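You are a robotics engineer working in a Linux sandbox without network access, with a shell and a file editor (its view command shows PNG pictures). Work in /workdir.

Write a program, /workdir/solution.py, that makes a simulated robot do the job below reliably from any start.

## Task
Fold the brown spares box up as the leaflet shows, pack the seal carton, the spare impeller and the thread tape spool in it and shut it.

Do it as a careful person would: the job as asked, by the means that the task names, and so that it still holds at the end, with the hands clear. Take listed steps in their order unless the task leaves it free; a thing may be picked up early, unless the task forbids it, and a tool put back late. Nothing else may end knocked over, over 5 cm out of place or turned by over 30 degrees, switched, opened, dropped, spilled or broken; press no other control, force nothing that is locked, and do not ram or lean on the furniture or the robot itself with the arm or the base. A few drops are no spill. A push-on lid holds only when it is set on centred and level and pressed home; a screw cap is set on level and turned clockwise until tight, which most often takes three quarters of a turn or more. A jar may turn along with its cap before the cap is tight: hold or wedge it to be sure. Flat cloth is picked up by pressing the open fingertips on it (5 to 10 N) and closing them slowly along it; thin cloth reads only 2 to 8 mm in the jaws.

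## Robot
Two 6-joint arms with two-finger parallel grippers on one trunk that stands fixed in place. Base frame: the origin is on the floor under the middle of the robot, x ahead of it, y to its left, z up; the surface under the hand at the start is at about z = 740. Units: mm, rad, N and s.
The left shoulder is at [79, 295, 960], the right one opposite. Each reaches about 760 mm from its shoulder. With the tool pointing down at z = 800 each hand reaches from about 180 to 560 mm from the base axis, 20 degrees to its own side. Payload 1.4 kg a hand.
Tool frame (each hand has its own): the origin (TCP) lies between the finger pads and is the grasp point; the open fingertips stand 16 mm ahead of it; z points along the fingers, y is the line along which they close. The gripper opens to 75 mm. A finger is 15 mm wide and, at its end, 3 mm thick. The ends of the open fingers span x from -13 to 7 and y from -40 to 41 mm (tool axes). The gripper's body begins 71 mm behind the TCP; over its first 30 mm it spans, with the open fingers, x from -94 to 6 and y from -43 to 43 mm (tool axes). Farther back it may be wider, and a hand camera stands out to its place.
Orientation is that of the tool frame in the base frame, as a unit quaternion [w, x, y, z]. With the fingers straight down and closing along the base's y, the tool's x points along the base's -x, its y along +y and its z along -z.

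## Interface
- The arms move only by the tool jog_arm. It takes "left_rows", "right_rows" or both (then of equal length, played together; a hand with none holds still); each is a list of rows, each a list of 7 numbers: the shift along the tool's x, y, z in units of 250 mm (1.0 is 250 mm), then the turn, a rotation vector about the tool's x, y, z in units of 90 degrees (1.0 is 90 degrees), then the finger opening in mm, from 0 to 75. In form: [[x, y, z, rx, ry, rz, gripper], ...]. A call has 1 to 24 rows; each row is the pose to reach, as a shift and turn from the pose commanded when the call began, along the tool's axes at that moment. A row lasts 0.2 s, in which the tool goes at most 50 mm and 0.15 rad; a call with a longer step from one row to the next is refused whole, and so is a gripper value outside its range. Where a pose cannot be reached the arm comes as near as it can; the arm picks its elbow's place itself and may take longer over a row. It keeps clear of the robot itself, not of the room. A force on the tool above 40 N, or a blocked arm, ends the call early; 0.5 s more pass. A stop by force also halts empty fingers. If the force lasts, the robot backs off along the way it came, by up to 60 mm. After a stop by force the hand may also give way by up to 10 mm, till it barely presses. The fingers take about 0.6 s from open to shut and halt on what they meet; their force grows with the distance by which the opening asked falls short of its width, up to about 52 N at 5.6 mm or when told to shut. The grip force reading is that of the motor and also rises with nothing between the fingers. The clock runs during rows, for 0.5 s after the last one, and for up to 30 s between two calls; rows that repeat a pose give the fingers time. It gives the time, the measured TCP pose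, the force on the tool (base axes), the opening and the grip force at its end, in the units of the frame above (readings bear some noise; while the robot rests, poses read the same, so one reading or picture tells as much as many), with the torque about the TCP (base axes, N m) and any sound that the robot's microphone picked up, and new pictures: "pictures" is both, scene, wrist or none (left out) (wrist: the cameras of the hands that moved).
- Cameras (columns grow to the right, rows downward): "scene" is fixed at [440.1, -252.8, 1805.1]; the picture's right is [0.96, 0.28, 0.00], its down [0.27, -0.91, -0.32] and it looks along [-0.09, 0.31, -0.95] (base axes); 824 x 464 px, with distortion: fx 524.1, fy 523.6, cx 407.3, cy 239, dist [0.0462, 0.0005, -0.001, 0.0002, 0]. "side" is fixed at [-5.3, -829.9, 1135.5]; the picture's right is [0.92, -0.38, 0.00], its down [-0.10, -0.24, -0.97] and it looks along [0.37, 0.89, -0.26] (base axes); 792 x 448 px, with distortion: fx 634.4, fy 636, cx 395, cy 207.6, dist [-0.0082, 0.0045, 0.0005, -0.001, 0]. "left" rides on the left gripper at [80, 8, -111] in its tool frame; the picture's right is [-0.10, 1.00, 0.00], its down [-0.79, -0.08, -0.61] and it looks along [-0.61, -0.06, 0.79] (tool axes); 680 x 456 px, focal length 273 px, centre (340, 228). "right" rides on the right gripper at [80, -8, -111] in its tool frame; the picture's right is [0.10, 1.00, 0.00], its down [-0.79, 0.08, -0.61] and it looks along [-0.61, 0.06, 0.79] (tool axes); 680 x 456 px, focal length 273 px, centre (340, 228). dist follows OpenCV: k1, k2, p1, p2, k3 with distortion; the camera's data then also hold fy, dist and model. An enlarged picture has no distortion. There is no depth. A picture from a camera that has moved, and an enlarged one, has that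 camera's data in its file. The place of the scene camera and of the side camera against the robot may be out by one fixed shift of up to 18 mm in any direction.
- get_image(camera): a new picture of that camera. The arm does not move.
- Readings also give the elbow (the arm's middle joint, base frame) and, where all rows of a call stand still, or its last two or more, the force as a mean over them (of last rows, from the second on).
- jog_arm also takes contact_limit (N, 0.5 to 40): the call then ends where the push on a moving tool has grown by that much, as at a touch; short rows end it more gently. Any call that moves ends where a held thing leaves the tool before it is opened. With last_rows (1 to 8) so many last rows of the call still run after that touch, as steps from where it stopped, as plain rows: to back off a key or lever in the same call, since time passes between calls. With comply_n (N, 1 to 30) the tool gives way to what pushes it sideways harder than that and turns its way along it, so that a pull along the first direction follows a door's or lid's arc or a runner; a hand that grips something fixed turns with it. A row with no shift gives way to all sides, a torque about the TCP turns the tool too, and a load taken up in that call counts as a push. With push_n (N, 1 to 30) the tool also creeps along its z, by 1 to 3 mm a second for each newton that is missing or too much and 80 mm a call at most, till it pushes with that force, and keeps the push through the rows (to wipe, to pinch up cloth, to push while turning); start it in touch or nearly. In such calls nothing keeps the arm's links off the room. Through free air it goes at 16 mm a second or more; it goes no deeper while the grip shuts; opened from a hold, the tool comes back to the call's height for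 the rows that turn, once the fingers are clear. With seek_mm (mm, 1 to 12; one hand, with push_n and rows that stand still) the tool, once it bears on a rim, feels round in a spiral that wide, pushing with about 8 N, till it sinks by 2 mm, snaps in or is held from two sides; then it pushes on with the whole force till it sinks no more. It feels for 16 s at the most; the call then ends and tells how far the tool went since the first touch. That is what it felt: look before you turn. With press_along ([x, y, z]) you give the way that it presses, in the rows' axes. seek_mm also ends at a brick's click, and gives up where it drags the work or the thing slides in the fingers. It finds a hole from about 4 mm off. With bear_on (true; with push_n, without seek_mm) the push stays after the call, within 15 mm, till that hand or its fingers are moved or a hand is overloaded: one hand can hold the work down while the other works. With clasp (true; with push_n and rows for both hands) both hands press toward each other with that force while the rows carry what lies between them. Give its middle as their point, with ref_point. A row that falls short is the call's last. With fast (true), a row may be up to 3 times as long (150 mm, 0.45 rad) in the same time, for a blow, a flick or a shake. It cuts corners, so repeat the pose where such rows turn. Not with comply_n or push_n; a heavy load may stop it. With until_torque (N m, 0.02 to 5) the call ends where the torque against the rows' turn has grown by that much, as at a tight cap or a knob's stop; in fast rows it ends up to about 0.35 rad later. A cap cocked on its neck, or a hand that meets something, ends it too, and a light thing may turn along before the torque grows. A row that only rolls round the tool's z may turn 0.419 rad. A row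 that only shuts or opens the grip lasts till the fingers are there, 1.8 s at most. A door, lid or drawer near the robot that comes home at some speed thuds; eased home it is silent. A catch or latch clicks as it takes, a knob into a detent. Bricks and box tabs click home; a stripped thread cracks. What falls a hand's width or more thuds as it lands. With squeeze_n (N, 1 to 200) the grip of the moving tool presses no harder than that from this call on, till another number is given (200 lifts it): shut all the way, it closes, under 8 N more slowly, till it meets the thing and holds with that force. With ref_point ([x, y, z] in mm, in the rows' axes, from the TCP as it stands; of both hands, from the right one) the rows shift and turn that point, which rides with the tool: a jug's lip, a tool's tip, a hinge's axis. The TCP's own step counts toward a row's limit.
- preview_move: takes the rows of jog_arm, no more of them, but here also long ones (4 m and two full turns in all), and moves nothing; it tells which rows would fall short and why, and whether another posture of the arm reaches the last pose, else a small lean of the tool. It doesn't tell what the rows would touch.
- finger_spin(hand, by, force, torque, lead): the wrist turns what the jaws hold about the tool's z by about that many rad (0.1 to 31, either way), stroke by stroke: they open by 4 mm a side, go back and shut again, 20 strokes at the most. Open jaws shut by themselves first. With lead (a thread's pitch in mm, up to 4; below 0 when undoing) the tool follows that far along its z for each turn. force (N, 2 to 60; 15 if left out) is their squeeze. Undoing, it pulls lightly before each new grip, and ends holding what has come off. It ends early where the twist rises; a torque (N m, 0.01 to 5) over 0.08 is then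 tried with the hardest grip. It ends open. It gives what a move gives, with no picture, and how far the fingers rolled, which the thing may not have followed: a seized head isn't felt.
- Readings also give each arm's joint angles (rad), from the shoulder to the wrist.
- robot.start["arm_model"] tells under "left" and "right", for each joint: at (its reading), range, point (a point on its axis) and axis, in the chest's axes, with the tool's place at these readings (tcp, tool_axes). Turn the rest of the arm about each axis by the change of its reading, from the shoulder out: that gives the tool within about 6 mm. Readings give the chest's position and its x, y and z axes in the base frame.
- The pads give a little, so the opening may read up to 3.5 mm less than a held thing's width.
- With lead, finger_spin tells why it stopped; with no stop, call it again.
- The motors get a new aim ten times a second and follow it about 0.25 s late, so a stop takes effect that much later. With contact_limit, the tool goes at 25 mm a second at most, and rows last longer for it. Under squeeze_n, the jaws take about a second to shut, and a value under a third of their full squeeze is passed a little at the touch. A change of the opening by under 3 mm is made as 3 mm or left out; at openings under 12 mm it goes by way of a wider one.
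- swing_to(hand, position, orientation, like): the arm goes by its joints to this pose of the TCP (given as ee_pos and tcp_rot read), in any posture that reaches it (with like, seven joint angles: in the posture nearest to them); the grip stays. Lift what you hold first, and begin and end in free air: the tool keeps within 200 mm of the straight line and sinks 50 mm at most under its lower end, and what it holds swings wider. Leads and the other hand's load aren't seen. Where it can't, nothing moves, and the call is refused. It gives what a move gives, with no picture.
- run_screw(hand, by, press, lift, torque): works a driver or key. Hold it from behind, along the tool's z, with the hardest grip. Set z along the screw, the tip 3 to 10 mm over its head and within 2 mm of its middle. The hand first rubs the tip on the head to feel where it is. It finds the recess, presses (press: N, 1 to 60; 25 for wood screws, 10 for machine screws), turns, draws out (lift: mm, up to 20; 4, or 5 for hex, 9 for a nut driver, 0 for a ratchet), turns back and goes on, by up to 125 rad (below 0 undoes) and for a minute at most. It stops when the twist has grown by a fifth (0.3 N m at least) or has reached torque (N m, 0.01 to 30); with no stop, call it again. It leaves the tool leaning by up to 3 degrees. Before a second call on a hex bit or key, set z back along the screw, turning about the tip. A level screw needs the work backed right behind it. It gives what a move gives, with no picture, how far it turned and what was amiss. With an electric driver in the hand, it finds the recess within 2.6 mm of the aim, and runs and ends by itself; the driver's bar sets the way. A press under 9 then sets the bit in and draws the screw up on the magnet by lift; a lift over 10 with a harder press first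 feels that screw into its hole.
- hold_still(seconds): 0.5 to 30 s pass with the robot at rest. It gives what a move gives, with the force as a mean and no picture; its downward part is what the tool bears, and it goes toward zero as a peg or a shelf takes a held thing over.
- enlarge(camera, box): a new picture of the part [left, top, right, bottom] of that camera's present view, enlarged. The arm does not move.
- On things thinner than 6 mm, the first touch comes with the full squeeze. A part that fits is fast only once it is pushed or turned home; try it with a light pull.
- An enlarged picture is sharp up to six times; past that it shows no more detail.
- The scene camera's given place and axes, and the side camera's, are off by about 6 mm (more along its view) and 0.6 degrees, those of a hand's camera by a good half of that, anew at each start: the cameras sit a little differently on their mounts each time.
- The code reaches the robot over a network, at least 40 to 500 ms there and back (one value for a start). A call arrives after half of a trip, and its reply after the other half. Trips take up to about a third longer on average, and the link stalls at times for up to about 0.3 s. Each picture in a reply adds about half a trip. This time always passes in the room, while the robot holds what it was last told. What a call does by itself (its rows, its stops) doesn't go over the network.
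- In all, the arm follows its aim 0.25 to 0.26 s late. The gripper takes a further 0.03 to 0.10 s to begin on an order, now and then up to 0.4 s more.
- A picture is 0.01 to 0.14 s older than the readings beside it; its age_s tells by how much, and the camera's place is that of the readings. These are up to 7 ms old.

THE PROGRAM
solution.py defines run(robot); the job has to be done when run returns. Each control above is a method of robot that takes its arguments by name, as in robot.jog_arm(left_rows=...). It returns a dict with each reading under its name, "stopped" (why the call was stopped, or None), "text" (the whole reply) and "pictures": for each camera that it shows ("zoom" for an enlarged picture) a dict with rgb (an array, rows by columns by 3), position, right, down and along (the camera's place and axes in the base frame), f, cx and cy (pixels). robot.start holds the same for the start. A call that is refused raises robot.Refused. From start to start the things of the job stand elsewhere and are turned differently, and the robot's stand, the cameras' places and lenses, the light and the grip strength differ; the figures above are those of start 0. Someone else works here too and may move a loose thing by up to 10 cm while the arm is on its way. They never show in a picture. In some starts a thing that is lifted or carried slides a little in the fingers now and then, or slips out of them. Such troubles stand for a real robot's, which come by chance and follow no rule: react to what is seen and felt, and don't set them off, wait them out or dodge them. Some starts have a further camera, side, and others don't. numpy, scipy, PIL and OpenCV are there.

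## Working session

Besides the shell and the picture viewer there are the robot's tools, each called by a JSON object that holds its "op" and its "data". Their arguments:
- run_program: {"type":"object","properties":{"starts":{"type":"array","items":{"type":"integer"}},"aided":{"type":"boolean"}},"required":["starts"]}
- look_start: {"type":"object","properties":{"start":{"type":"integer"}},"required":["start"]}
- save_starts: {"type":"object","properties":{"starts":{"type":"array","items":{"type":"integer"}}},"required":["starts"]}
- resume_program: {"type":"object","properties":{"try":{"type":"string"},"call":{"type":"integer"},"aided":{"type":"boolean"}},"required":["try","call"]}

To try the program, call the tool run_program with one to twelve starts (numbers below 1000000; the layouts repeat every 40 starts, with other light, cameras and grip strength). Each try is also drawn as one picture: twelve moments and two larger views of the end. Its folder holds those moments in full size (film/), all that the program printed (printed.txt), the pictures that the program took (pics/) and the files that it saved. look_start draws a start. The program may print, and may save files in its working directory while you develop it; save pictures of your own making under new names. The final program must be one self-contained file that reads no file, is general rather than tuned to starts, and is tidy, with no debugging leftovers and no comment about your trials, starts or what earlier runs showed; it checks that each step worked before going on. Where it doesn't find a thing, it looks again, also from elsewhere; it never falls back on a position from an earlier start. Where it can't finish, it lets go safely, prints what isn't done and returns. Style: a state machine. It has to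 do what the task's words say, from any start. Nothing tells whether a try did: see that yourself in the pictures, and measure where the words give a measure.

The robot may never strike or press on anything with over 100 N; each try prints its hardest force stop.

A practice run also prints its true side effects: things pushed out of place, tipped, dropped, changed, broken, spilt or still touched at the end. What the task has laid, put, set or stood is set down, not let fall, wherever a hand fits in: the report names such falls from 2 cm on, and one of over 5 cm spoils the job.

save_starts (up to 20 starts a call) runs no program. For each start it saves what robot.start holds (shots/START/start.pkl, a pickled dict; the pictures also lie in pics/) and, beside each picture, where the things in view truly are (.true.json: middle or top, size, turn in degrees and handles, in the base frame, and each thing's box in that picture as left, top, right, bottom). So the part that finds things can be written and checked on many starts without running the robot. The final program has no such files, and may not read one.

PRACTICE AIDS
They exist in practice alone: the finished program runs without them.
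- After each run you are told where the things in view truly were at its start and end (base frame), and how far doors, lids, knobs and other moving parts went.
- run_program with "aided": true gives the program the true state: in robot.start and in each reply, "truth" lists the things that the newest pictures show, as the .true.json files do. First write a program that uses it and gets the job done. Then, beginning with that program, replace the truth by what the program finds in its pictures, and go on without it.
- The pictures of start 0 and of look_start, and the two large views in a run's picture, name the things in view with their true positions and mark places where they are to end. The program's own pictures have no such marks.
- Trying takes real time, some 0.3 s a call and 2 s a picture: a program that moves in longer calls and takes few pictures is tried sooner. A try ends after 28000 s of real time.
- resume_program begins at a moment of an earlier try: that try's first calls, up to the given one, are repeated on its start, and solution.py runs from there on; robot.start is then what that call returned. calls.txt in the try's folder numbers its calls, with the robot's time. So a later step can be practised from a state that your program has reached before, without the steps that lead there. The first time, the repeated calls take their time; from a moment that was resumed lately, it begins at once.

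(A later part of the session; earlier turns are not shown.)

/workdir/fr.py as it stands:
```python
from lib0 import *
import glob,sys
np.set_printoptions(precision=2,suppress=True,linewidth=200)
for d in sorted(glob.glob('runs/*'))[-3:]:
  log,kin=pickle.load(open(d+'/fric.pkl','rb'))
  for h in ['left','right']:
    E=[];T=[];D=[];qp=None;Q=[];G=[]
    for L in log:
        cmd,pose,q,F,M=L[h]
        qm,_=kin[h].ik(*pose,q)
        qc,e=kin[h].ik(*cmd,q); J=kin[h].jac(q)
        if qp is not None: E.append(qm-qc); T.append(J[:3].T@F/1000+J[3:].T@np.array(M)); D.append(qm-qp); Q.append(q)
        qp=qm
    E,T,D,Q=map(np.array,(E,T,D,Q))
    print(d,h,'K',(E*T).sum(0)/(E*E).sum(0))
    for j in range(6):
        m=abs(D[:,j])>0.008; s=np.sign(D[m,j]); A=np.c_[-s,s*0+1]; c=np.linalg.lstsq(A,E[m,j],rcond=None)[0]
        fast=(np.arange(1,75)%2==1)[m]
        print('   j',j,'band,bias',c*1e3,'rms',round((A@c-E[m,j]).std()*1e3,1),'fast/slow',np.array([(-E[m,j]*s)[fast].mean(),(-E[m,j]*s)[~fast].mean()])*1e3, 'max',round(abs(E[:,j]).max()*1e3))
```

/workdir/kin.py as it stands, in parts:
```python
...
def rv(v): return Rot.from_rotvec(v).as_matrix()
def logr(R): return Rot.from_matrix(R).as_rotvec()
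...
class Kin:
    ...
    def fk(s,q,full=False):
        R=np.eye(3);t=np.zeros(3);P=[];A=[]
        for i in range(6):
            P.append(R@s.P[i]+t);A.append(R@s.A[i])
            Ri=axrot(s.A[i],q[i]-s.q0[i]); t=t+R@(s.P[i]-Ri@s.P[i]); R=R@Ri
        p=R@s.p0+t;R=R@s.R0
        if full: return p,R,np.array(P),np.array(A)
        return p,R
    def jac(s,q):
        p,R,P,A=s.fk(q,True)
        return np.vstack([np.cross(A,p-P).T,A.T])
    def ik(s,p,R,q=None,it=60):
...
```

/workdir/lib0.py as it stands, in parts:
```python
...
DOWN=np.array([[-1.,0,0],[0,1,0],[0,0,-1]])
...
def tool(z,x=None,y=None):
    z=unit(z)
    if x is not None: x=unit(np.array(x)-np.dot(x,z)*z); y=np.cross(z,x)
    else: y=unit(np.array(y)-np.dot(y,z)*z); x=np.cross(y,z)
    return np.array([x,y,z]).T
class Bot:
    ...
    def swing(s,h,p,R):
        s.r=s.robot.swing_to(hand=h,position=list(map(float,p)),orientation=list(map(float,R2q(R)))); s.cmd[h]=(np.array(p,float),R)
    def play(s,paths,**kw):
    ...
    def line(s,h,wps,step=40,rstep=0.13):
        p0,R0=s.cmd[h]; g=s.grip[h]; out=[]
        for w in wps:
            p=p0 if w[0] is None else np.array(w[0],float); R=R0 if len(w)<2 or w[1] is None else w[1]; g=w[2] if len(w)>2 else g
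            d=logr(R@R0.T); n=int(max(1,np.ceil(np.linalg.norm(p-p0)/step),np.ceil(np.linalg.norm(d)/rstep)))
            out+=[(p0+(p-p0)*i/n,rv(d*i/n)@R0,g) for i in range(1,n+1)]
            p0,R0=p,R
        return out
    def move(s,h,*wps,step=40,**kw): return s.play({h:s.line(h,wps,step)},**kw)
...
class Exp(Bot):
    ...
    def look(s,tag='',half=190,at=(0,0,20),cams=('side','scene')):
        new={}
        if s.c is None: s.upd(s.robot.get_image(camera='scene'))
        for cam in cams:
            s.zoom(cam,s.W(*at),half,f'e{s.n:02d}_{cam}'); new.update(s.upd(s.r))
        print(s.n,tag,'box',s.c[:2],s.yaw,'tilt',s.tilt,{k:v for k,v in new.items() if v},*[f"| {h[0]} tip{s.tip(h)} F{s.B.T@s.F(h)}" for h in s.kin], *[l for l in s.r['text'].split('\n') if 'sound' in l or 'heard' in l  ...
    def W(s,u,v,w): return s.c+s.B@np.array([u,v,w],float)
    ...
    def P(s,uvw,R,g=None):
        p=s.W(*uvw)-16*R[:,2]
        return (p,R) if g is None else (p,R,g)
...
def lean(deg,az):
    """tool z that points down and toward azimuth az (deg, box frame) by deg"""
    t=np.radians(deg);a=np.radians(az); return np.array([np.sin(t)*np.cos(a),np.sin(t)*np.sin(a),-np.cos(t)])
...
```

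{"op": "run_program", "data": {"starts": [1,7,19]}}

```text
start 1: the program ran to its end; ended at 183 s after 78 calls; force stops 0; side effects: none; picture: runs/011_start1/film.png
truly, at the start (base frame, mm): brown spares box middle [460.0, 70.0, 741.0], turned 3.0 degrees; seal carton middle [306.0, -259.0, 752.0], turned -40.0 degrees; brown spares box inside top [460.0, 72.0, 743.0], turned 3.0 degrees; spare impeller middle [434.0, -185.0, 751.0], turned -19.0 degrees; thread tape spool middle [574.0, -170.0, 749.0], turned -33.0 degrees; brown spares box left side middle [346.0, 65.0, 741.0], turned to -0.0 degrees (shut 90.0, open 0.0); brown spares box left front ear middle [350.0, -27.0, 741.0], turned to -0.0 degrees (shut 90.0, open 0.0); brown spares box left back ear middle [342.0, 158.0, 741.0], turned to 0.0 degrees (shut 90.0, open 0.0); brown spares box front wall middle [464.0, -24.0, 741.0], turned to -0.0 degrees (shut 90.0, open 0.0); brown spares box wall top middle [466.0, -55.0, 741.0], turned to -0.0 degrees (shut 90.0, open 0.0); brown spares box left lid wing middle [349.0, 252.0, 741.0], turned to 0.0 degrees (shut 90.0, open 0.0); brown spares box back wall middle [456.0, 165.0, 741.0], turned to -0.0 degrees (shut 90.0, open 0.0); brown spares box inner wall middle [467.0, -85.0, 741.0], turned to -0.0 degrees (shut 90.0, open 0.0); brown spares box lid middle [452.0, 254.0, 741.0], turned to -0.0 degrees (shut 90.0, open 0.0); brown spares box right side middle [574.0, 76.0, 741.0], turned to -0.0 degrees (shut 90.0, open 0.0); brown spares box right front ear middle [578.0, -17.0, 741.0], turned to -0.0 degrees (shut 90.0, open 0.0)
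truly, at the end (base frame, mm): brown spares box middle [460.0, 70.0, 741.0], turned 3.0 degrees; seal carton middle [306.0, -259.0, 752.0], turned -40.0 degrees; brown spares box inside top [460.0, 72.0, 743.0], turned 3.0 degrees; spare impeller middle [434.0, -185.0, 751.0], turned -19.0 degrees; thread tape spool middle [574.0, -170.0, 749.0], turned -33.0 degrees; brown spares box left lid wing middle [349.0, 252.0, 741.0], turned to 0.0 degrees (shut 90.0, open 0.0); brown spares box lid middle [452.0, 254.0, 741.0], turned to -0.0 degrees (shut 90.0, open 0.0); brown spares box lid flap middle [448.0, 338.0, 741.0], turned to -0.0 degrees (shut 90.0, open 0.0); brown spares box left back ear middle [342.0, 158.0, 741.0], turned to 0.0 degrees (shut 90.0, open 0.0); brown spares box back wall middle [456.0, 165.0, 741.0], turned to -0.0 degrees (shut 90.0, open 0.0); brown spares box left side middle [346.0, 65.0, 741.0], turned to -0.0 degrees (shut 90.0, open 0.0); brown spares box right lid wing middle [554.0, 261.0, 741.0], turned to 0.0 degrees (shut 90.0, open 0.0); brown spares box right back ear middle [570.0, 168.0, 741.0], turned to 0.0 degrees (shut 90.0, open 0.0); brown spares box left front ear middle [350.0, -27.0, 741.0], turned to -0.0 degrees (shut 90.0, open 0.0); brown spares box inner wall middle [467.0, -85.0, 741.0], turned to -0.0 degrees (shut 90.0, open 0.0); brown spares box wall top middle [466.0, -55.0, 741.0], turned to -0.0 degrees (shut 90.0, open 0.0)
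truly, parts that move: brown spares box left side turns from 90 (shut) to 0 (open) degrees: -0 at the start, -0 to -0 on the way, -0 at the end; brown spares box left front ear turns from 90 (shut) to 0 (open) degrees: -0 at the start, -0 to -0 on the way, -0 at the end; brown spares box left back ear turns from 90 (shut) to 0 (open) degrees: 0 at the start, 0 to 0 on the way, 0 at the end; brown spares box front wall turns from 90 (shut) to 0 (open) degrees: -0 at the start, -0 to -0 on the way, -0 at the end; brown spares box wall top turns from 90 (shut) to 0 (open) degrees: -0 at the start, -0 to -0 on the way, -0 at the end; brown spares box left lid wing turns from 90 (shut) to 0 (open) degrees: 0 at the start, 0 to 0 on the way, 0 at the end; brown spares box back wall turns from 90 (shut) to 0 (open) degrees: -0 at the start, -0 to -0 on the way, -0 at the end; brown spares box inner wall turns from 90 (shut) to 0 (open) degrees: -0 at the start, -0 to -0 on the way, -0 at the end

start 7: the program ran to its end; ended at 170 s after 78 calls; force stops 0; side effects: none; picture: runs/011_start7/film.png
truly, at the start (base frame, mm): brown spares box middle [479.0, 142.0, 741.0], turned -1.0 degrees; seal carton middle [356.0, -176.0, 752.0], turned -174.0 degrees; brown spares box inside top [479.0, 144.0, 743.0], turned -1.0 degrees; spare impeller middle [417.0, -258.0, 751.0], turned 35.0 degrees; thread tape spool middle [559.0, -146.0, 749.0], turned 149.0 degrees; brown spares box left side middle [365.0, 143.0, 741.0], turned to -0.0 degrees (shut 90.0, open 0.0); brown spares box left front ear middle [364.0, 51.0, 741.0], turned to -0.0 degrees (shut 90.0, open 0.0); brown spares box left back ear middle [366.0, 236.0, 741.0], turned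 to 0.0 degrees (shut 90.0, open 0.0); brown spares box front wall middle [478.0, 48.0, 741.0], turned to -0.0 degrees (shut 90.0, open 0.0); brown spares box back wall middle [480.0, 236.0, 741.0], turned to -0.0 degrees (shut 90.0, open 0.0); brown spares box left lid wing middle [379.0, 329.0, 741.0], turned to 0.0 degrees (shut 90.0, open 0.0); brown spares box wall top middle [478.0, 17.0, 741.0], turned to -0.0 degrees (shut 90.0, open 0.0); brown spares box inner wall middle [478.0, -13.0, 741.0], turned to -0.0 degrees (shut 90.0, open 0.0); brown spares box lid middle [481.0, 325.0, 741.0], turned to -0.0 degrees (shut 90.0, open 0.0); brown spares box right side middle [593.0, 141.0, 741.0], turned to -0.0 degrees (shut 90.0, open 0.0); brown spares box right front ear middle [592.0, 49.0, 741.0], turned to -0.0 degrees (shut 90.0, open 0.0)
truly, at the end (base frame, mm): brown spares box middle [479.0, 142.0, 741.0], turned -1.0 degrees; seal carton middle [356.0, -176.0, 752.0], turned -174.0 degrees; brown spares box inside top [479.0, 144.0, 743.0], turned -1.0 degrees; spare impeller middle [417.0, -258.0, 751.0], turned 35.0 degrees; thread tape spool middle [559.0, -146.0, 749.0], turned 149.0 degrees; brown spares box left lid wing middle [379.0, 329.0, 741.0], turned to 0.0 degrees (shut 90.0, open 0.0); brown spares box left back ear middle [366.0, 236.0, 741.0], turned to 0.0 degrees (shut 90.0, open 0.0); brown spares box lid middle [481.0, 325.0, 741.0], turned to -0.0 degrees (shut 90.0, open 0.0); brown spares box left side middle [365.0, 143.0, 741.0], turned to -0.0 degrees (shut 90.0, open 0.0); brown spares box back wall middle [480.0, 236.0, 741.0], turned to -0.0 degrees (shut 90.0, open 0.0); brown spares box lid flap middle [482.0, 410.0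, 741.0], turned to -0.0 degrees (shut 90.0, open 0.0); brown spares box left front ear middle [364.0, 51.0, 741.0], turned to -0.0 degrees (shut 90.0, open 0.0); brown spares box right lid wing middle [583.0, 327.0, 741.0], turned to 0.0 degrees (shut 90.0, open 0.0); brown spares box right back ear middle [594.0, 234.0, 741.0], turned to 0.0 degrees (shut 90.0, open 0.0); brown spares box front wall middle [478.0, 48.0, 741.0], turned to -0.0 degrees (shut 90.0, open 0.0); brown spares box right side middle [593.0, 141.0, 741.0], turned to -0.0 degrees (shut 90.0, open 0.0)
truly, parts that move: brown spares box left side turns from 90 (shut) to 0 (open) degrees: -0 at the start, -0 to -0 on the way, -0 at the end; brown spares box left front ear turns from 90 (shut) to 0 (open) degrees: -0 at the start, -0 to -0 on the way, -0 at the end; brown spares box left back ear turns from 90 (shut) to 0 (open) degrees: 0 at the start, 0 to 0 on the way, 0 at the end; brown spares box front wall turns from 90 (shut) to 0 (open) degrees: -0 at the start, -0 to -0 on the way, -0 at the end; brown spares box back wall turns from 90 (shut) to 0 (open) degrees: -0 at the start, -0 to -0 on the way, -0 at the end; brown spares box left lid wing turns from 90 (shut) to 0 (open) degrees: 0 at the start, 0 to 0 on the way, 0 at the end; brown spares box wall top turns from 90 (shut) to 0 (open) degrees: -0 at the start, -0 to -0 on the way, -0 at the end; brown spares box inner wall turns from 90 (shut) to 0 (open) degrees: -0 at the start, -0 to -0 on the way, -0 at the end

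start 19: the program ran to its end; ended at 163 s after 78 calls; force stops 0; side effects: none; picture: runs/011_start19/film.png
truly, at the start (base frame, mm): brown spares box middle [459.0, 92.0, 741.0], turned 2.0 degrees; seal carton middle [427.0, -164.0, 752.0], turned -15.0 degrees; brown spares box inside top [459.0, 94.0, 743.0], turned 2.0 degrees; spare impeller middle [626.0, -105.0, 751.0], turned -11.0 degrees; thread tape spool middle [395.0, -289.0, 749.0], turned 159.0 degrees; brown spares box left side middle [345.0, 89.0, 741.0], turned to -0.0 degrees (shut 90.0, open 0.0); brown spares box left front ear middle [348.0, -4.0, 741.0], turned to -0.0 degrees (shut 90.0, open 0.0); brown spares box left back ear middle [343.0, 182.0, 741.0], turned to 0.0 degrees (shut 90.0, open 0.0); brown spares box front wall middle [462.0, -2.0, 741.0], turned to -0.0 degrees (shut 90.0, open 0.0); brown spares box inner wall middle [463.0, -64.0, 741.0], turned to -0.0 degrees (shut 90.0, open 0.0); brown spares box wall top middle [462.0, -33.0, 741.0], turned to -0.0 degrees (shut 90.0, open 0.0); brown spares box back wall middle [457.0, 186.0, 741.0], turned to -0.0 degrees (shut 90.0, open 0.0); brown spares box left lid wing middle [352.0, 275.0, 741.0], turned to 0.0 degrees (shut 90.0, open 0.0); brown spares box lid middle [454.0, 275.0, 741.0], turned to -0.0 degrees (shut 90.0, open 0.0); brown spares box right side middle [573.0, 95.0, 741.0], turned to -0.0 degrees (shut 90.0, open 0.0); brown spares box right front ear middle [576.0, 2.0, 741.0], turned to -0.0 degrees (shut 90.0, open 0.0)
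truly, at the end (base frame, mm): brown spares box middle [459.0, 92.0, 741.0], turned 2.0 degrees; seal carton middle [427.0, -164.0, 752.0], turned -15.0 degrees; brown spares box inside top [459.0, 94.0, 743.0], turned 2.0 degrees; spare impeller middle [626.0, -105.0, 751.0], turned -11.0 degrees; thread tape spool middle [395.0, -289.0, 749.0], turned 159.0 degrees; brown spares box left lid wing middle [352.0, 275.0, 741.0], turned to 0.0 degrees (shut 90.0, open 0.0); brown spares box left back ear middle [343.0, 182.0, 741.0], turned to 0.0 degrees (shut 90.0, open 0.0); brown spares box lid middle [454.0, 275.0, 741.0], turned to -0.0 degrees (shut 90.0, open 0.0); brown spares box lid flap middle [452.0, 360.0, 741.0], turned to -0.0 degrees (shut 90.0, open 0.0); brown spares box back wall middle [457.0, 186.0, 741.0], turned to -0.0 degrees (shut 90.0, open 0.0); brown spares box left side middle [345.0, 89.0, 741.0], turned to -0.0 degrees (shut 90.0, open 0.0); brown spares box right lid wing middle [557.0, 281.0, 741.0], turned to 0.0 degrees (shut 90.0, open 0.0); brown spares box right back ear middle [571.0, 188.0, 741.0], turned to 0.0 degrees (shut 90.0, open 0.0); brown spares box left front ear middle [348.0, -4.0, 741.0], turned to -0.0 degrees (shut 90.0, open 0.0); brown spares box inner wall middle [463.0, -64.0, 741.0], turned to -0.0 degrees (shut 90.0, open 0.0); brown spares box right side middle [573.0, 95.0, 741.0], turned to -0.0 degrees (shut 90.0, open 0.0)
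truly, parts that move: brown spares box left side turns from 90 (shut) to 0 (open) degrees: -0 at the start, -0 to -0 on the way, -0 at the end; brown spares box left front ear turns from 90 (shut) to 0 (open) degrees: -0 at the start, -0 to -0 on the way, -0 at the end; brown spares box left back ear turns from 90 (shut) to 0 (open) degrees: 0 at the start, 0 to 0 on the way, 0 at the end; brown spares box front wall turns from 90 (shut) to 0 (open) degrees: -0 at the start, -0 to -0 on the way, -0 at the end; brown spares box inner wall turns from 90 (shut) to 0 (open) degrees: -0 at the start, -0 to -0 on the way, -0 at the end; brown spares box wall top turns from 90 (shut) to 0 (open) degrees: -0 at the start, -0 to -0 on the way, -0 at the end; brown spares box back wall turns from 90 (shut) to 0 (open) degrees: -0 at the start, -0 to -0 on the way, -0 at the end; brown spares box left lid wing turns from 90 (shut) to 0 (open) degrees: 0 at the start, 0 to 0 on the way, 0 at the end
```

```bash
cd /workdir; python3 fr.py
```

```text
runs/011_start1 left K [ 13.17  -7.36  40.47 -19.18   0.18   2.07]
   j 0 band,bias [ 4.8  -0.67] rms 2.4 fast/slow [4.88 4.64] max 10
   j 1 band,bias [11.77  0.86] rms 3.5 fast/slow [11.42 12.06] max 21
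   j 2 band,bias [8.27 1.35] rms 4.8 fast/slow [8.77 7.38] max 20
   j 3 band,bias [ 6.97 -0.2 ] rms 5.2 fast/slow [7.3  6.62] max 19
   j 4 band,bias [ 5.98 -0.33] rms 2.7 fast/slow [6.49 5.54] max 13
   j 5 band,bias [ 7.19 -1.41] rms 2.9 fast/slow [6.79 6.92] max 14
runs/011_start1 right K [  9.35  -6.74  37.75 -18.54   0.73   1.85]
   j 0 band,bias [4.33 0.08] rms 2.5 fast/slow [3.89 4.67] max 12
   j 1 band,bias [10.9   1.56] rms 6.0 fast/slow [12.02  9.55] max 25
   j 2 band,bias [9.24 1.26] rms 4.5 fast/slow [10.39  7.73] max 19
   j 3 band,bias [ 7.52 -0.75] rms 4.6 fast/slow [8.9  5.83] max 15
   j 4 band,bias [ 6.52 -0.1 ] rms 3.3 fast/slow [6.13 6.83] max 12
   j 5 band,bias [6.82 0.11] rms 4.0 fast/slow [7.01 6.66] max 14
runs/011_start19 left K [ 11.23  -5.01  36.42 -21.82   0.08   2.54]
   j 0 band,bias [ 4.28 -0.88] rms 2.0 fast/slow [4.37 4.04] max 11
   j 1 band,bias [12.25  1.59] rms 4.6 fast/slow [12.14 12.17] max 29
   j 2 band,bias [9.22 1.28] rms 5.2 fast/slow [10.05  8.  ] max 22
   j 3 band,bias [ 7.75 -0.26] rms 4.9 fast/slow [7.84 7.67] max 19
   j 4 band,bias [ 8.02 -0.26] rms 2.7 fast/slow [8.73 7.33] max 15
   j 5 band,bias [ 6.89 -0.9 ] rms 2.9 fast/slow [7.46 6.08] max 13
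runs/011_start19 right K [  7.6   -6.51  36.88 -23.12   0.49   1.48]
   j 0 band,bias [ 3.99 -0.25] rms 2.6 fast/slow [3.98 4.06] max 13
   j 1 band,bias [11.22  1.27] rms 5.3 fast/slow [11.8  10.57] max 23
   j 2 band,bias [9.76 1.37] rms 4.8 fast/slow [10.1   9.07] max 33
   j 3 band,bias [ 6.68 -0.55] rms 4.7 fast/slow [7.52 5.67] max 25
   j 4 band,bias [ 8.25 -0.07] rms 3.1 fast/slow [8.07 8.39] max 14
   j 5 band,bias [ 4.93 -0.78] rms 3.4 fast/slow [4.47 5.3 ] max 11
runs/011_start7 left K [ 12.06  -5.85  30.24 -21.37   0.09   2.03]
   j 0 band,bias [ 4.55 -1.42] rms 2.9 fast/slow [5.03 3.95] max 11
   j 1 band,bias [14.14  1.24] rms 4.7 fast/slow [13.69 14.6 ] max 26
   j 2 band,bias [10.47  2.29] rms 7.4 fast/slow [ 9.85 10.58] max 25
   j 3 band,bias [ 7.59 -0.09] rms 5.6 fast/slow [6.56 8.82] max 19
   j 4 band,bias [ 6.93 -0.81] rms 3.0 fast/slow [6.92 6.98] max 14
   j 5 band,bias [ 7.62 -1.8 ] rms 3.6 fast/slow [7.46 7.06] max 16
runs/011_start7 right K [  8.7   -8.76  37.13 -15.42  -0.42   0.87]
   j 0 band,bias [ 3.65 -0.81] rms 3.6 fast/slow [3.61 3.83] max 15
   j 1 band,bias [9.8 1.7] rms 5.9 fast/slow [11.67  7.81] max 23
   j 2 band,bias [8.57 1.66] rms 5.1 fast/slow [9.87 6.58] max 29
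   j 3 band,bias [ 7.7  -1.83] rms 5.8 fast/slow [8.94 5.33] max 25
   j 4 band,bias [ 6.68 -0.02] rms 3.1 fast/slow [6.69 6.68] max 14
   j 5 band,bias [ 6.42 -0.74] rms 4.4 fast/slow [6.98 5.89] max 20
```

```bash
cd /workdir; cat > solution.py <<'E'
import sys; sys.path.insert(0,'/workdir')
from lib0 import *
def run(robot):
    b=Bot(robot)
    rng=np.random.default_rng(1); log=[]
    h='right'
    for R in (DOWN,tool(lean(25,60),x=[-1,0,0]),tool(lean(20,0),x=[0,1,0])):
        p0=np.array([440,-340,740.])-16*R[:,2]
        b.swing(h,p0+[0,0,80],R); b.move(h,(p0+[0,0,15],R,0),step=12)
        b.move(h,(p0+[0,0,-20],R,0),step=5)
        for i in range(14):
            d=np.r_[rng.uniform(-8,8,2),rng.uniform(-50,-20)]
            w=b.line(h,[(p0+d,R)],6); b.play({h:w+[w[-1]]*3})
            log.append((b.cmd[h],b.pose(h),b.q(h),b.F(h),b.r[h+'_moment']))
        b.move(h,(p0+[0,0,80],R))
    k=b.kin[h];E=[];T=[]
    for cmd,pose,q,F,M in log:
        qm,_=k.ik(*pose,q); qc,e=k.ik(*cmd,q); J=k.jac(q)
        E.append(qm-qc); T.append(J[:3].T@F/1000+J[3:].T@np.array(M)); print(pose[0]+16*pose[1][:,2],pose[0]-cmd[0],F,np.array(M)*10,E[-1]*1e3,T[-1]*10)
    E,T=np.array(E),np.array(T)
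    print('K',(E*T).sum(0)/(E*E).sum(0))
    pickle.dump((log,k),open('k.pkl','wb'))
E
```

```text
(no output)
```

{"op": "run_program", "data": {"starts": [1]}}

```text
start 1: the program ran to its end; ended at 102 s after 54 calls; force stops 1, the hardest at 42 N; side effects: none; picture: runs/012_start1/film.png
truly, at the start (base frame, mm): brown spares box middle [460.0, 70.0, 741.0], turned 3.0 degrees; seal carton middle [306.0, -259.0, 752.0], turned -40.0 degrees; brown spares box inside top [460.0, 72.0, 743.0], turned 3.0 degrees; spare impeller middle [434.0, -185.0, 751.0], turned -19.0 degrees; thread tape spool middle [574.0, -170.0, 749.0], turned -33.0 degrees; brown spares box left side middle [346.0, 65.0, 741.0], turned to -0.0 degrees (shut 90.0, open 0.0); brown spares box left front ear middle [350.0, -27.0, 741.0], turned to -0.0 degrees (shut 90.0, open 0.0); brown spares box left back ear middle [342.0, 158.0, 741.0], turned to 0.0 degrees (shut 90.0, open 0.0); brown spares box front wall middle [464.0, -24.0, 741.0], turned to -0.0 degrees (shut 90.0, open 0.0); brown spares box wall top middle [466.0, -55.0, 741.0], turned to -0.0 degrees (shut 90.0, open 0.0); brown spares box left lid wing middle [349.0, 252.0, 741.0], turned to 0.0 degrees (shut 90.0, open 0.0); brown spares box back wall middle [456.0, 165.0, 741.0], turned to -0.0 degrees (shut 90.0, open 0.0); brown spares box inner wall middle [467.0, -85.0, 741.0], turned to -0.0 degrees (shut 90.0, open 0.0); brown spares box lid middle [452.0, 254.0, 741.0], turned to -0.0 degrees (shut 90.0, open 0.0); brown spares box right side middle [574.0, 76.0, 741.0], turned to -0.0 degrees (shut 90.0, open 0.0); brown spares box right front ear middle [578.0, -17.0, 741.0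], turned to -0.0 degrees (shut 90.0, open 0.0)
truly, at the end (base frame, mm): brown spares box middle [460.0, 70.0, 741.0], turned 3.0 degrees; seal carton middle [306.0, -259.0, 752.0], turned -40.0 degrees; brown spares box inside top [460.0, 72.0, 743.0], turned 3.0 degrees; spare impeller middle [434.0, -185.0, 751.0], turned -19.0 degrees; thread tape spool middle [574.0, -170.0, 749.0], turned -33.0 degrees; brown spares box left side middle [346.0, 65.0, 741.0], turned to -0.0 degrees (shut 90.0, open 0.0); brown spares box left front ear middle [350.0, -27.0, 741.0], turned to -0.0 degrees (shut 90.0, open 0.0); brown spares box left back ear middle [342.0, 158.0, 741.0], turned to 0.0 degrees (shut 90.0, open 0.0); brown spares box inner wall middle [467.0, -85.0, 741.0], turned to -0.0 degrees (shut 90.0, open 0.0); brown spares box wall top middle [466.0, -55.0, 741.0], turned to -0.0 degrees (shut 90.0, open 0.0); brown spares box front wall middle [464.0, -24.0, 741.0], turned to -0.0 degrees (shut 90.0, open 0.0); brown spares box left lid wing middle [349.0, 252.0, 741.0], turned to 0.0 degrees (shut 90.0, open 0.0); brown spares box back wall middle [456.0, 165.0, 741.0], turned to -0.0 degrees (shut 90.0, open 0.0); brown spares box lid middle [452.0, 254.0, 741.0], turned to -0.0 degrees (shut 90.0, open 0.0); brown spares box right front ear middle [578.0, -17.0, 741.0], turned to -0.0 degrees (shut 90.0, open 0.0); brown spares box right side middle [574.0, 76.0, 741.0], turned to -0.0 degrees (shut 90.0, open 0.0)
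truly, parts that move: brown spares box left side turns from 90 (shut) to 0 (open) degrees: -0 at the start, -0 to -0 on the way, -0 at the end; brown spares box left front ear turns from 90 (shut) to 0 (open) degrees: -0 at the start, -0 to -0 on the way, -0 at the end; brown spares box left back ear turns from 90 (shut) to 0 (open) degrees: 0 at the start, 0 to 0 on the way, 0 at the end; brown spares box front wall turns from 90 (shut) to 0 (open) degrees: -0 at the start, -0 to -0 on the way, -0 at the end; brown spares box wall top turns from 90 (shut) to 0 (open) degrees: -0 at the start, -0 to -0 on the way, -0 at the end; brown spares box left lid wing turns from 90 (shut) to 0 (open) degrees: 0 at the start, 0 to 0 on the way, 0 at the end; brown spares box back wall turns from 90 (shut) to 0 (open) degrees: -0 at the start, -0 to -0 on the way, -0 at the end; brown spares box inner wall turns from 90 (shut) to 0 (open) degrees: -0 at the start, -0 to -0 on the way, -0 at the end
[ 442.6 -340.   742.1] [-2.7 -6.4 32.2] [-6.  -4.1 16.7] [-0.2  1.1  0.4] [-28.5 -77.1  -8.2  97.8 -23.3   6.7] [-17.8 -49.2 -10.   14.6  -1.9   1.2]
[ 442.4 -340.6  741.5] [ 6.3 -5.3 44.9] [-3.8 -5.9 24.1] [-0.3  1.8  0.6] [-25.1 -95.8 -39.4 136.  -35.4  13.5] [-23.5 -80.2 -32.6  10.2  -4.8   2. ]
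[ 442.6 -342.6  740.2] [-2.7  3.8 25.4] [-13.3  -1.2  24.6] [-2.   1.2 -1.2] [ -8.4 -84.9   7.1  84.4 -37.4   4.7] [-11.3 -61.2   1.3  12.5  -7.2  -1.3]
[ 441.4 -342.1  737.8] [ 6.4 -0.8 38.2] [-16.   -3.2  34.5] [-3.3  1.4 -1.1] [ -20.5 -114.4  -16.3  119.1  -53.9   -3.3] [-20.2 -91.4 -10.7   8.5  -8.8  -1.1]
[ 441.2 -341.9  736.4] [-2.   2.4 34.5] [-17.8  -1.9  32.9] [-3.4  1.  -2. ] [ -18.2 -112.9    5.6  113.8  -54.    -2.3] [-16.8 -81.5   2.2  15.5  -9.2  -1.5]
[ 442.4 -342.8  739.7] [ 9.8  0.3 36.8] [-14.1  -2.7  31.9] [-3.   1.3 -1.8] [ -16.9 -103.7  -23.6  108.   -57.9    0.3] [-18.2 -86.2 -13.1   5.9  -8.9   0.1]
[ 442.2 -342.   739. ] [ 7.9 -4.8 37.4] [-16.2  -4.6  34. ] [-3.6  1.4 -1.2] [ -34.3 -108.6  -13.9   97.4  -64.4  -16.9] [-25.5 -90.3 -11.    7.3  -6.4  -1.1]
[ 440.7 -341.3  736.6] [-3.  -4.5 33.6] [-18.2  -4.4  33.3] [-2.5  0.7 -1. ] [ -36.6 -110.4    3.2  113.5  -54.7  -20.4] [-25.3 -83.7  -0.3  14.2  -6.3  -2.2]
[ 442.8 -341.5  740.4] [-3.1 -4.1 26.1] [-13.5  -4.   24.5] [-0.9  0.9 -0.2] [-29.1 -84.9  -0.3  91.9 -39.7 -19.9] [-21.2 -61.8  -1.   11.1  -3.7  -1.9]
[ 445.1 -341.4  743.4] [-1.  -4.2 29. ] [ 0.4 -0.1 -0.2] [ 0.1 -0.2  0. ] [-36.5 -87.8  -2.5  89.3 -60.3 -23.2] [-0.2 -0.3 -1.5 -0.9  0.   0.2]
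[ 445.4 -343.2  741.4] [-2.9 -0.1 43.6] [-9.1 -0.9 17.2] [-1.7  0.8 -0.7] [ -36.3 -140.2   15.9  122.5  -81.6  -14.9] [ -8.2 -43.7  -0.7   7.5  -5.7  -0.9]
[ 443.6 -345.5  742.8] [ 9.6 -2.5 29.6] [2.6 0.5 1.2] [ 0.5  0.  -0.2] [-32.2 -74.7 -14.   55.8 -77.5  -8.8] [  2.8  -8.9 -12.6  -5.9  -2.5   1.7]
[ 443.8 -345.   741.6] [ 0.  -0.1 40.1] [-6.6  0.7 12.5] [-1.5  0.7 -1.5] [ -34.4 -127.3   18.    91.4  -81.9  -14.5] [ -2.  -31.1   1.    5.8  -5.7   0.3]
[ 444.2 -343.   741.8] [ 4.8 -6.5 37.9] [-3.5 -2.5 11.7] [-0.8  0.7  0.1] [ -48.4 -109.4   -6.4   93.2  -83.8  -29.1] [-10.8 -35.5 -13.2  -1.9  -2.1   0.2]
[ 444.3 -342.3  742.2] [ 2.4 -8.3 30.2] [-2.  -1.7  6.1] [-0.3  0.   0.1] [-46.1 -90.2   0.7  68.  -63.2 -29.3] [ -7.  -18.7  -7.1  -1.2  -0.4  -0. ]
[ 444.  -343.8  741.5] [ 5.5 -3.7 40.2] [-3.5 -0.6 10.4] [-1.   1.  -0.4] [ -32.4 -122.4   -2.9  100.2  -63.9  -15.1] [ -4.  -29.6  -8.    0.3  -3.6   0.3]
K [43.9 60.6 79.4  9.1  8.5  5.6]
```

```bash
cd /workdir
cat > lib1.py <<'E'
from lib0 import *
KP=np.array([80,80,80,10,10,10.]); BAND=np.array([4.3,11.7,9.3,7.4,7,6.7])*1e-3; BIAS=np.array([0,1.3,1.4,-.4,0,0])*1e-3
class X(Exp):
    """des: wanted TCP pose, force at the tip; commands are compensated"""
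    def __init__(s,robot):
        super().__init__(robot)
        s.des={h:(*s.pose(h),np.zeros(3)) for h in s.kin}; s.qd={h:s.q(h) for h in s.kin}; s.sg={h:np.zeros(6) for h in s.kin}; s.dz={h:0. for h in s.kin}
    def swing(s,h,p,R):
        super().swing(h,p,R); s.des[h]=(np.array(p),R,np.zeros(3)); s.qd[h]=s.kin[h].ik(p,R,s.q(h))[0]; s.sg[h]=np.clip((s.qd[h]-s.q(h))/BAND,-1,1)
    def rows(s,h,wps,step=20,rstep=.11,hold=0):
        """wps: dicts t (tip, box frame), R, F (box frame, force that the tip exerts), g"""
        p0,R0,F0=s.des[h]; t0=p0+16*R0[:,2]; g=s.grip[h]; k=s.kin[h]; out=[]
        for w in wps:
            t=s.W(*w['t'])+[0,0,s.dz[h]] if 't' in w else t0; R=w.get('R',R0); F=s.B@np.array(w['F'],float) if 'F' in w else F0; g=w.get('g',g)
            d=logr(R@R0.T); n=int(max(w.get('n',1),np.ceil(np.linalg.norm(t-t0)/w.get('step',step)),np.ceil(np.linalg.norm(d)/rstep),np.ceil(np.linalg.norm(F-F0)/4)))
            for i in range(1,n+1):
                a=i/n; Ri=rv(d*a)@R0; pi=t0+(t-t0)*a-16*Ri[:,2]; Fi=F0+(F-F0)*a
                q,e=k.ik(pi,Ri,s.qd[h])
                if e>1: raise RuntimeError(f'IK {h} {w} {q} {e}')
                s.sg[h]=np.clip(s.sg[h]+(q-s.qd[h])/.003,-1,1); s.qd[h]=q
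                J=k.jac(q); tau=J[:3].T@Fi/1000+J[3:].T@np.cross(.016*Ri[:,2],Fi)
                out.append((*k.fk(q+tau/KP+s.sg[h]*BAND-BIAS),g))
            t0,R0,F0=t,R,F
        s.des[h]=(t0-16*R0[:,2],R0,F0)
        return out+[out[-1]]*hold
    def go(s,h,*wps,step=20,hold=0,**kw): 
        s.play({h:s.rows(h,wps,step,hold=hold)},**kw); s.warn()
    def go2(s,L,R,step=20,**kw):
        s.play({'left':s.rows('left',L,step),'right':s.rows('right',R,step)},**kw); s.warn()
    def warn(s):
        t=s.r['text'].split('chest axes')[1].split('\n',1)
        if len(t)>1: print('  !!',t[1][:300])
        for l in s.r['text'].split('\n'):
            if 'sound' in l or 'heard' in l: print('  ..',l)
    def touch(s,h,u,v,w,F=0):
        """come down on a surface at height w; learn the height error; then press with F"""
        s.go(h,dict(t=[u,v,w+14]),dict(t=[u,v,w-10],step=4)); 
        t=s.tip(h); s.dz[h]=t[2]-w+.6
        s.go(h,dict(t=[t[0],t[1],w],F=[0,0,-F],n=2)); 
    def tip(s,h): return super().tip(h)-[0,0,0]
E
cat > solution.py <<'E'
import sys; sys.path.insert(0,'/workdir')
from lib1 import *
def run(robot):
    b=X(robot)
    Rl=b.T(lean(15,0),x=[0,1,0]); Rr=b.T(lean(35,70),x=[0,-1,0])
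    b.swing('left',*b.P([-150,40,100],Rl)); b.swing('right',*b.P([20,-45,80],Rr))
    b.go2([dict(t=[-150,40,25],g=0,n=4)],[dict(t=[20,-45,25],g=0,n=4)])
    b.touch('right',20,-45,3,12); b.look('hold')
    b.touch('left',-150,40,0,0); b.look('table'); print(b.dz)
    b.go('left',dict(t=[-143,40,0.5],step=2),dict(F=[5,0,0],n=3)); b.look('edge')
    for a in (6,12,20,30,45):
        t=np.radians(a); f=4 if a<25 else 0; r=57 if a<25 else 48
        b.go('left',dict(t=[-86.5-r*np.cos(t),40,r*np.sin(t)],F=[f*np.cos(t),0,-f*np.sin(t)+1]),step=3); b.look(a)
    b.go('left',dict(t=[-160,40,30],F=[0,0,0]),step=10); b.look('off')
E
```

```text
(no output)
```

{"op": "run_program", "data": {"starts": [1], "aided": true}}

```text
start 1: the program ran to its end; ended at 33 s after 35 calls; force stops 0; side effects: sp box is still touched; picture: runs/013_start1/film.png
truly, at the start (base frame, mm): brown spares box middle [460.0, 70.0, 741.0], turned 3.0 degrees; seal carton middle [306.0, -259.0, 752.0], turned -40.0 degrees; brown spares box inside top [460.0, 72.0, 743.0], turned 3.0 degrees; spare impeller middle [434.0, -185.0, 751.0], turned -19.0 degrees; thread tape spool middle [574.0, -170.0, 749.0], turned -33.0 degrees; brown spares box left side middle [346.0, 65.0, 741.0], turned to -0.0 degrees (shut 90.0, open 0.0); brown spares box left front ear middle [350.0, -27.0, 741.0], turned to -0.0 degrees (shut 90.0, open 0.0); brown spares box left back ear middle [342.0, 158.0, 741.0], turned to 0.0 degrees (shut 90.0, open 0.0); brown spares box front wall middle [464.0, -24.0, 741.0], turned to -0.0 degrees (shut 90.0, open 0.0); brown spares box wall top middle [466.0, -55.0, 741.0], turned to -0.0 degrees (shut 90.0, open 0.0); brown spares box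 left lid wing middle [349.0, 252.0, 741.0], turned to 0.0 degrees (shut 90.0, open 0.0); brown spares box back wall middle [456.0, 165.0, 741.0], turned to -0.0 degrees (shut 90.0, open 0.0); brown spares box inner wall middle [467.0, -85.0, 741.0], turned to -0.0 degrees (shut 90.0, open 0.0); brown spares box lid middle [452.0, 254.0, 741.0], turned to -0.0 degrees (shut 90.0, open 0.0); brown spares box right side middle [574.0, 76.0, 741.0], turned to -0.0 degrees (shut 90.0, open 0.0); brown spares box right front ear middle [578.0, -17.0, 741.0], turned to -0.0 degrees (shut 90.0, open 0.0)
truly, at the end (base frame, mm): brown spares box middle [463.0, 73.0, 741.0], turned 3.0 degrees; seal carton middle [306.0, -259.0, 752.0], turned -40.0 degrees; brown spares box inside top [462.0, 74.0, 743.0], turned 3.0 degrees; spare impeller middle [434.0, -185.0, 751.0], turned -19.0 degrees; thread tape spool middle [574.0, -170.0, 749.0], turned -33.0 degrees; brown spares box front wall middle [467.0, -21.0, 741.0], turned to 0.0 degrees (shut 90.0, open 0.0); brown spares box left side middle [349.0, 67.0, 742.0], turned to 0.0 degrees (shut 90.0, open 0.0); brown spares box wall top middle [469.0, -52.0, 742.0], turned to -0.0 degrees (shut 90.0, open 0.0); brown spares box left back ear middle [344.0, 159.0, 742.0], turned to 0.0 degrees (shut 90.0, open 0.0); brown spares box inner wall middle [470.0, -83.0, 742.0], turned to -0.0 degrees (shut 90.0, open 0.0); brown spares box right front ear middle [581.0, -14.0, 742.0], turned to 0.0 degrees (shut 90.0, open 0.0); brown spares box right side middle [577.0, 78.0, 741.0], turned to 0.0 degrees (shut 90.0, open 0.0); brown spares box left front ear middle [353.0, -26.0, 742.0], turned to 0.0 degrees (shut 90.0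, open 0.0); brown spares box back wall middle [458.0, 167.0, 741.0], turned to 0.0 degrees (shut 90.0, open 0.0); brown spares box left lid wing middle [351.0, 253.0, 742.0], turned to 0.0 degrees (shut 90.0, open 0.0); brown spares box right back ear middle [572.0, 171.0, 742.0], turned to 0.0 degrees (shut 90.0, open 0.0)
truly, parts that move: brown spares box left side turns from 90 (shut) to 0 (open) degrees: -0 at the start, -0 to -0 on the way, 0 at the end; brown spares box left front ear turns from 90 (shut) to 0 (open) degrees: -0 at the start, -0 to -0 on the way, 0 at the end; brown spares box left back ear turns from 90 (shut) to 0 (open) degrees: 0 at the start, 0 to 0 on the way, 0 at the end; brown spares box front wall turns from 90 (shut) to 0 (open) degrees: -0 at the start, -0 to -0 on the way, 0 at the end; brown spares box wall top turns from 90 (shut) to 0 (open) degrees: -0 at the start, -0 to -0 on the way, -0 at the end; brown spares box left lid wing turns from 90 (shut) to 0 (open) degrees: 0 at the start, 0 to 0 on the way, 0 at the end; brown spares box back wall turns from 90 (shut) to 0 (open) degrees: -0 at the start, -0 to -0 on the way, 0 at the end; brown spares box inner wall turns from 90 (shut) to 0 (open) degrees: -0 at the start, -0 to -0 on the way, -0 at the end
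0  box [460.  70.] 3.0 tilt 0 {} | l tip[-191.1   -7.6  226.2] F[0.4 0.9 0.9] | r tip[-168.2 -307.6  239.5] F[-0.6 -0.1  0.3]
1 hold box [463.  73.] 3.0 tilt 0 {} | l tip[-153.8   38.3   25.7] F[ 0.5 -0.   0.9] | r tip[ 17.1 -45.7   6.7] F[1.4 1.3 6.9]
2 table box [463.  73.] 3.0 tilt 0 {} | l tip[-150.1   40.4   -1.5] F[-0.3 -1.5 -0.8] | r tip[ 16.7 -45.5   6.3] F[ 0.7  0.2 10.2]
{'left': np.float64(-1.5578689540720005), 'right': np.float64(6.15212698146272)}
3 edge box [463.  73.] 3.0 tilt 0 {} | l tip[-119.8   31.9    7.2] F[-1.1  0.3  0.1] | r tip[ 16.7 -45.6   6.3] F[0.1 1.  9.8]
4 6 box [463.  73.] 3.0 tilt 0 {} | l tip[-118.5   30.    13.5] F[ 0.1 -0.6 -1.6] | r tip[ 16.8 -45.6   6.3] F[0.  0.4 9.8]
5 12 box [463.  73.] 3.0 tilt 0 {} | l tip[-118.2   31.    18.9] F[-0.1 -0.2 -0.9] | r tip[ 16.8 -45.6   6.3] F[-0.5  0.7  7.8]
6 20 box [463.  73.] 3.0 tilt 0 {} | l tip[-118.5   32.3   26. ] F[-0.3 -0.3 -0.6] | r tip[ 16.8 -45.6   6.3] F[ 0.5  0.2 10.3]
7 30 box [463.  73.] 3.0 tilt 0 {} | l tip[-125.5   38.4   24.4] F[-1.1  1.4  0.9] | r tip[ 16.8 -45.7   6.3] F[0.8 0.9 7.9]
8 45 box [463.  73.] 3.0 tilt 0 {} | l tip[-118.2   39.4   34.2] F[-0.4 -1.5 -2.1] | r tip[ 16.8 -45.7   6.3] F[0.6 0.9 9.5]
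9 off box [463.  73.] 3.0 tilt 0 {} | l tip[-159.3   41.    28.8] F[ 1.3 -1.5 -1. ] | r tip[ 16.8 -45.7   6.3] F[-0.4  0.3  8.4]
```

```bash
cd /workdir; cat > solution.py <<'E'
import sys; sys.path.insert(0,'/workdir')
from lib1 import *
def run(robot):
    b=X(robot)
    Rl=b.T(lean(8,0),x=[0,1,0]); Rr=b.T(lean(35,70),x=[0,-1,0])
    b.swing('left',*b.P([-150,40,100],Rl)); b.swing('right',*b.P([20,-45,80],Rr))
    b.go2([dict(t=[-150,40,25],g=0,n=4)],[dict(t=[20,-45,25],g=0,n=4)])
    b.touch('right',20,-45,3,12); b.look('hold')
    b.touch('left',-150,40,0,0); b.look('table'); print(b.dz)
    for u in (-140,-130,-120):
        b.go('left',dict(t=[u,40,-2],step=2)); b.look('edge',half=100,at=(-140,40,10))
    for w in (4,10,16,24,32,40):
        b.go('left',dict(t=[-120+w*.4,40,w]),step=2); b.look(w,half=100,at=(-140,40,10))
    b.go('left',dict(t=[-160,40,30],F=[0,0,0]),step=10); b.look('off')
E
```

```text
(no output)
```

{"op": "run_program", "data": {"starts": [1], "aided": true}}

```text
start 1: the program ran to its end; ended at 43 s after 44 calls; force stops 0; side effects: sp box is still touched; picture: runs/014_start1/film.png
truly, at the start (base frame, mm): brown spares box middle [460.0, 70.0, 741.0], turned 3.0 degrees; seal carton middle [306.0, -259.0, 752.0], turned -40.0 degrees; brown spares box inside top [460.0, 72.0, 743.0], turned 3.0 degrees; spare impeller middle [434.0, -185.0, 751.0], turned -19.0 degrees; thread tape spool middle [574.0, -170.0, 749.0], turned -33.0 degrees; brown spares box left side middle [346.0, 65.0, 741.0], turned to -0.0 degrees (shut 90.0, open 0.0); brown spares box left front ear middle [350.0, -27.0, 741.0], turned to -0.0 degrees (shut 90.0, open 0.0); brown spares box left back ear middle [342.0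, 158.0, 741.0], turned to 0.0 degrees (shut 90.0, open 0.0); brown spares box front wall middle [464.0, -24.0, 741.0], turned to -0.0 degrees (shut 90.0, open 0.0); brown spares box wall top middle [466.0, -55.0, 741.0], turned to -0.0 degrees (shut 90.0, open 0.0); brown spares box left lid wing middle [349.0, 252.0, 741.0], turned to 0.0 degrees (shut 90.0, open 0.0); brown spares box back wall middle [456.0, 165.0, 741.0], turned to -0.0 degrees (shut 90.0, open 0.0); brown spares box inner wall middle [467.0, -85.0, 741.0], turned to -0.0 degrees (shut 90.0, open 0.0); brown spares box lid middle [452.0, 254.0, 741.0], turned to -0.0 degrees (shut 90.0, open 0.0); brown spares box right side middle [574.0, 76.0, 741.0], turned to -0.0 degrees (shut 90.0, open 0.0); brown spares box right front ear middle [578.0, -17.0, 741.0], turned to -0.0 degrees (shut 90.0, open 0.0)
truly, at the end (base frame, mm): brown spares box middle [471.0, 73.0, 741.0], turned -3.0 degrees; seal carton middle [306.0, -259.0, 752.0], turned -40.0 degrees; brown spares box inside top [471.0, 75.0, 743.0], turned -3.0 degrees; spare impeller middle [434.0, -185.0, 751.0], turned -19.0 degrees; thread tape spool middle [574.0, -170.0, 749.0], turned -33.0 degrees; brown spares box front wall middle [467.0, -21.0, 742.0], turned to 0.0 degrees (shut 90.0, open 0.0); brown spares box left side middle [357.0, 78.0, 742.0], turned to 0.7 degrees (shut 90.0, open 0.0); brown spares box wall top middle [465.0, -52.0, 742.0], turned to -0.0 degrees (shut 90.0, open 0.0); brown spares box left back ear middle [361.0, 171.0, 742.0], turned to 0.0 degrees (shut 90.0, open 0.0); brown spares box inner wall middle [464.0, -82.0, 742.0], turned to -0.0 degrees (shut 90.0, open 0.0); brown spares box right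 front ear middle [580.0, -25.0, 742.0], turned to 0.0 degrees (shut 90.0, open 0.0); brown spares box right side middle [585.0, 68.0, 742.0], turned to 0.0 degrees (shut 90.0, open 0.0); brown spares box left front ear middle [353.0, -14.0, 742.0], turned to 0.0 degrees (shut 90.0, open 0.0); brown spares box back wall middle [475.0, 167.0, 741.0], turned to 0.0 degrees (shut 90.0, open 0.0); brown spares box left lid wing middle [377.0, 264.0, 742.0], turned to 0.0 degrees (shut 90.0, open 0.0); brown spares box right back ear middle [589.0, 160.0, 742.0], turned to 0.0 degrees (shut 90.0, open 0.0)
truly, parts that move: brown spares box left side turns from 90 (shut) to 0 (open) degrees: -0 at the start, -0 to 3.2 on the way, 0.7 at the end; brown spares box left front ear turns from 90 (shut) to 0 (open) degrees: -0 at the start, -0 to -0 on the way, 0 at the end; brown spares box left back ear turns from 90 (shut) to 0 (open) degrees: 0 at the start, 0 to 0 on the way, 0 at the end; brown spares box front wall turns from 90 (shut) to 0 (open) degrees: -0 at the start, -0 to -0 on the way, 0 at the end; brown spares box wall top turns from 90 (shut) to 0 (open) degrees: -0 at the start, -0 to -0 on the way, -0 at the end; brown spares box left lid wing turns from 90 (shut) to 0 (open) degrees: 0 at the start, 0 to 0 on the way, 0 at the end; brown spares box back wall turns from 90 (shut) to 0 (open) degrees: -0 at the start, -0 to -0 on the way, 0 at the end; brown spares box inner wall turns from 90 (shut) to 0 (open) degrees: -0 at the start, -0 to -0 on the way, -0 at the end
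0  box [460.  70.] 3.0 tilt 0 {} | l tip[-191.1   -7.6  226.2] F[0.4 0.9 0.9] | r tip[-168.2 -307.6  239.5] F[-0.6 -0.1  0.3]
1 hold box [463.  73.] 3.0 tilt 0 {} | l tip[-153.8   38.2   25.6] F[ 0.1 -0.   0.5] | r tip[ 17.3 -45.4   6.5] F[0.9 1.3 7.1]
2 table box [463.  73.] 3.0 tilt 0 {} | l tip[-150.    41.6    0.1] F[ 0.5 -1.5 -1. ] | r tip[ 17.  -45.2   6.2] F[0.2 0.9 8.9]
{'left': np.float64(-0.8393565297425539), 'right': np.float64(5.972372656996617)}
3 edge box [463.  73.] 3.0 tilt 0 {} | l tip[-144.8   41.8   -1.2] F[-2.9 -0.   2.3] | r tip[ 17.  -45.2   6.2] F[-0.2  0.1  8.3]
4 edge box [463.  73.] 3.0 tilt 0 {} | l tip[-144.4   41.5   -0.7] F[-4.8 -0.1  4.9] | r tip[ 17.1 -45.2   6.1] F[ 0.3 -0.5  8.8]
5 edge box [464.  73.] 2.0 tilt 0 {} | l tip[-141.8   40.6   -0.8] F[-5.7  0.8  4.2] | r tip[ 17.4 -45.2   6.2] F[1.6 1.2 7.2]
6 4 box [466.  73.] 1.0 tilt 0 {} | l tip[-141.2   41.    -0.1] F[-3.7  0.7 -0.9] | r tip[ 16.8 -45.7   6.3] F[0.1 0.9 9.1]
7 10 box [469.  73.] -1.0 tilt 0 {'L': 3} | l tip[-142.2   40.6    2.8] F[-3.6  1.1 -0.6] | r tip[ 15.8 -45.7   6.1] F[1.  1.6 7.5]
8 16 box [471.  73.] -3.0 tilt 0 {} | l tip[-123.8   35.    13.5] F[ 0.4 -0.9 -0.1] | r tip[ 15.9 -45.5   6.1] F[ 0.4 -0.8  9.2]
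9 24 box [471.  73.] -3.0 tilt 0 {} | l tip[-113.7   36.8   21.1] F[-0.6 -0.5  0.3] | r tip[ 15.9 -45.5   6. ] F[-0.1  0.3  7.6]
10 32 box [471.  73.] -3.0 tilt 0 {} | l tip[-109.5   36.8   29.2] F[-0.6  0.4 -1.9] | r tip[ 15.9 -45.5   6. ] F[-0.5 -0.1  8.1]
11 40 box [471.  73.] -3.0 tilt 0 {} | l tip[-111.3   39.7   35.8] F[-0.6 -0.1 -1.4] | r tip[ 15.9 -45.5   6.1] F[0.3 0.4 8.1]
12 off box [471.  73.] -3.0 tilt 0 {} | l tip[-161.7   40.5   27.6] F[ 1.4 -1.1 -0.2] | r tip[ 15.9 -45.4   6.1] F[1.2 0.6 8. ]
```

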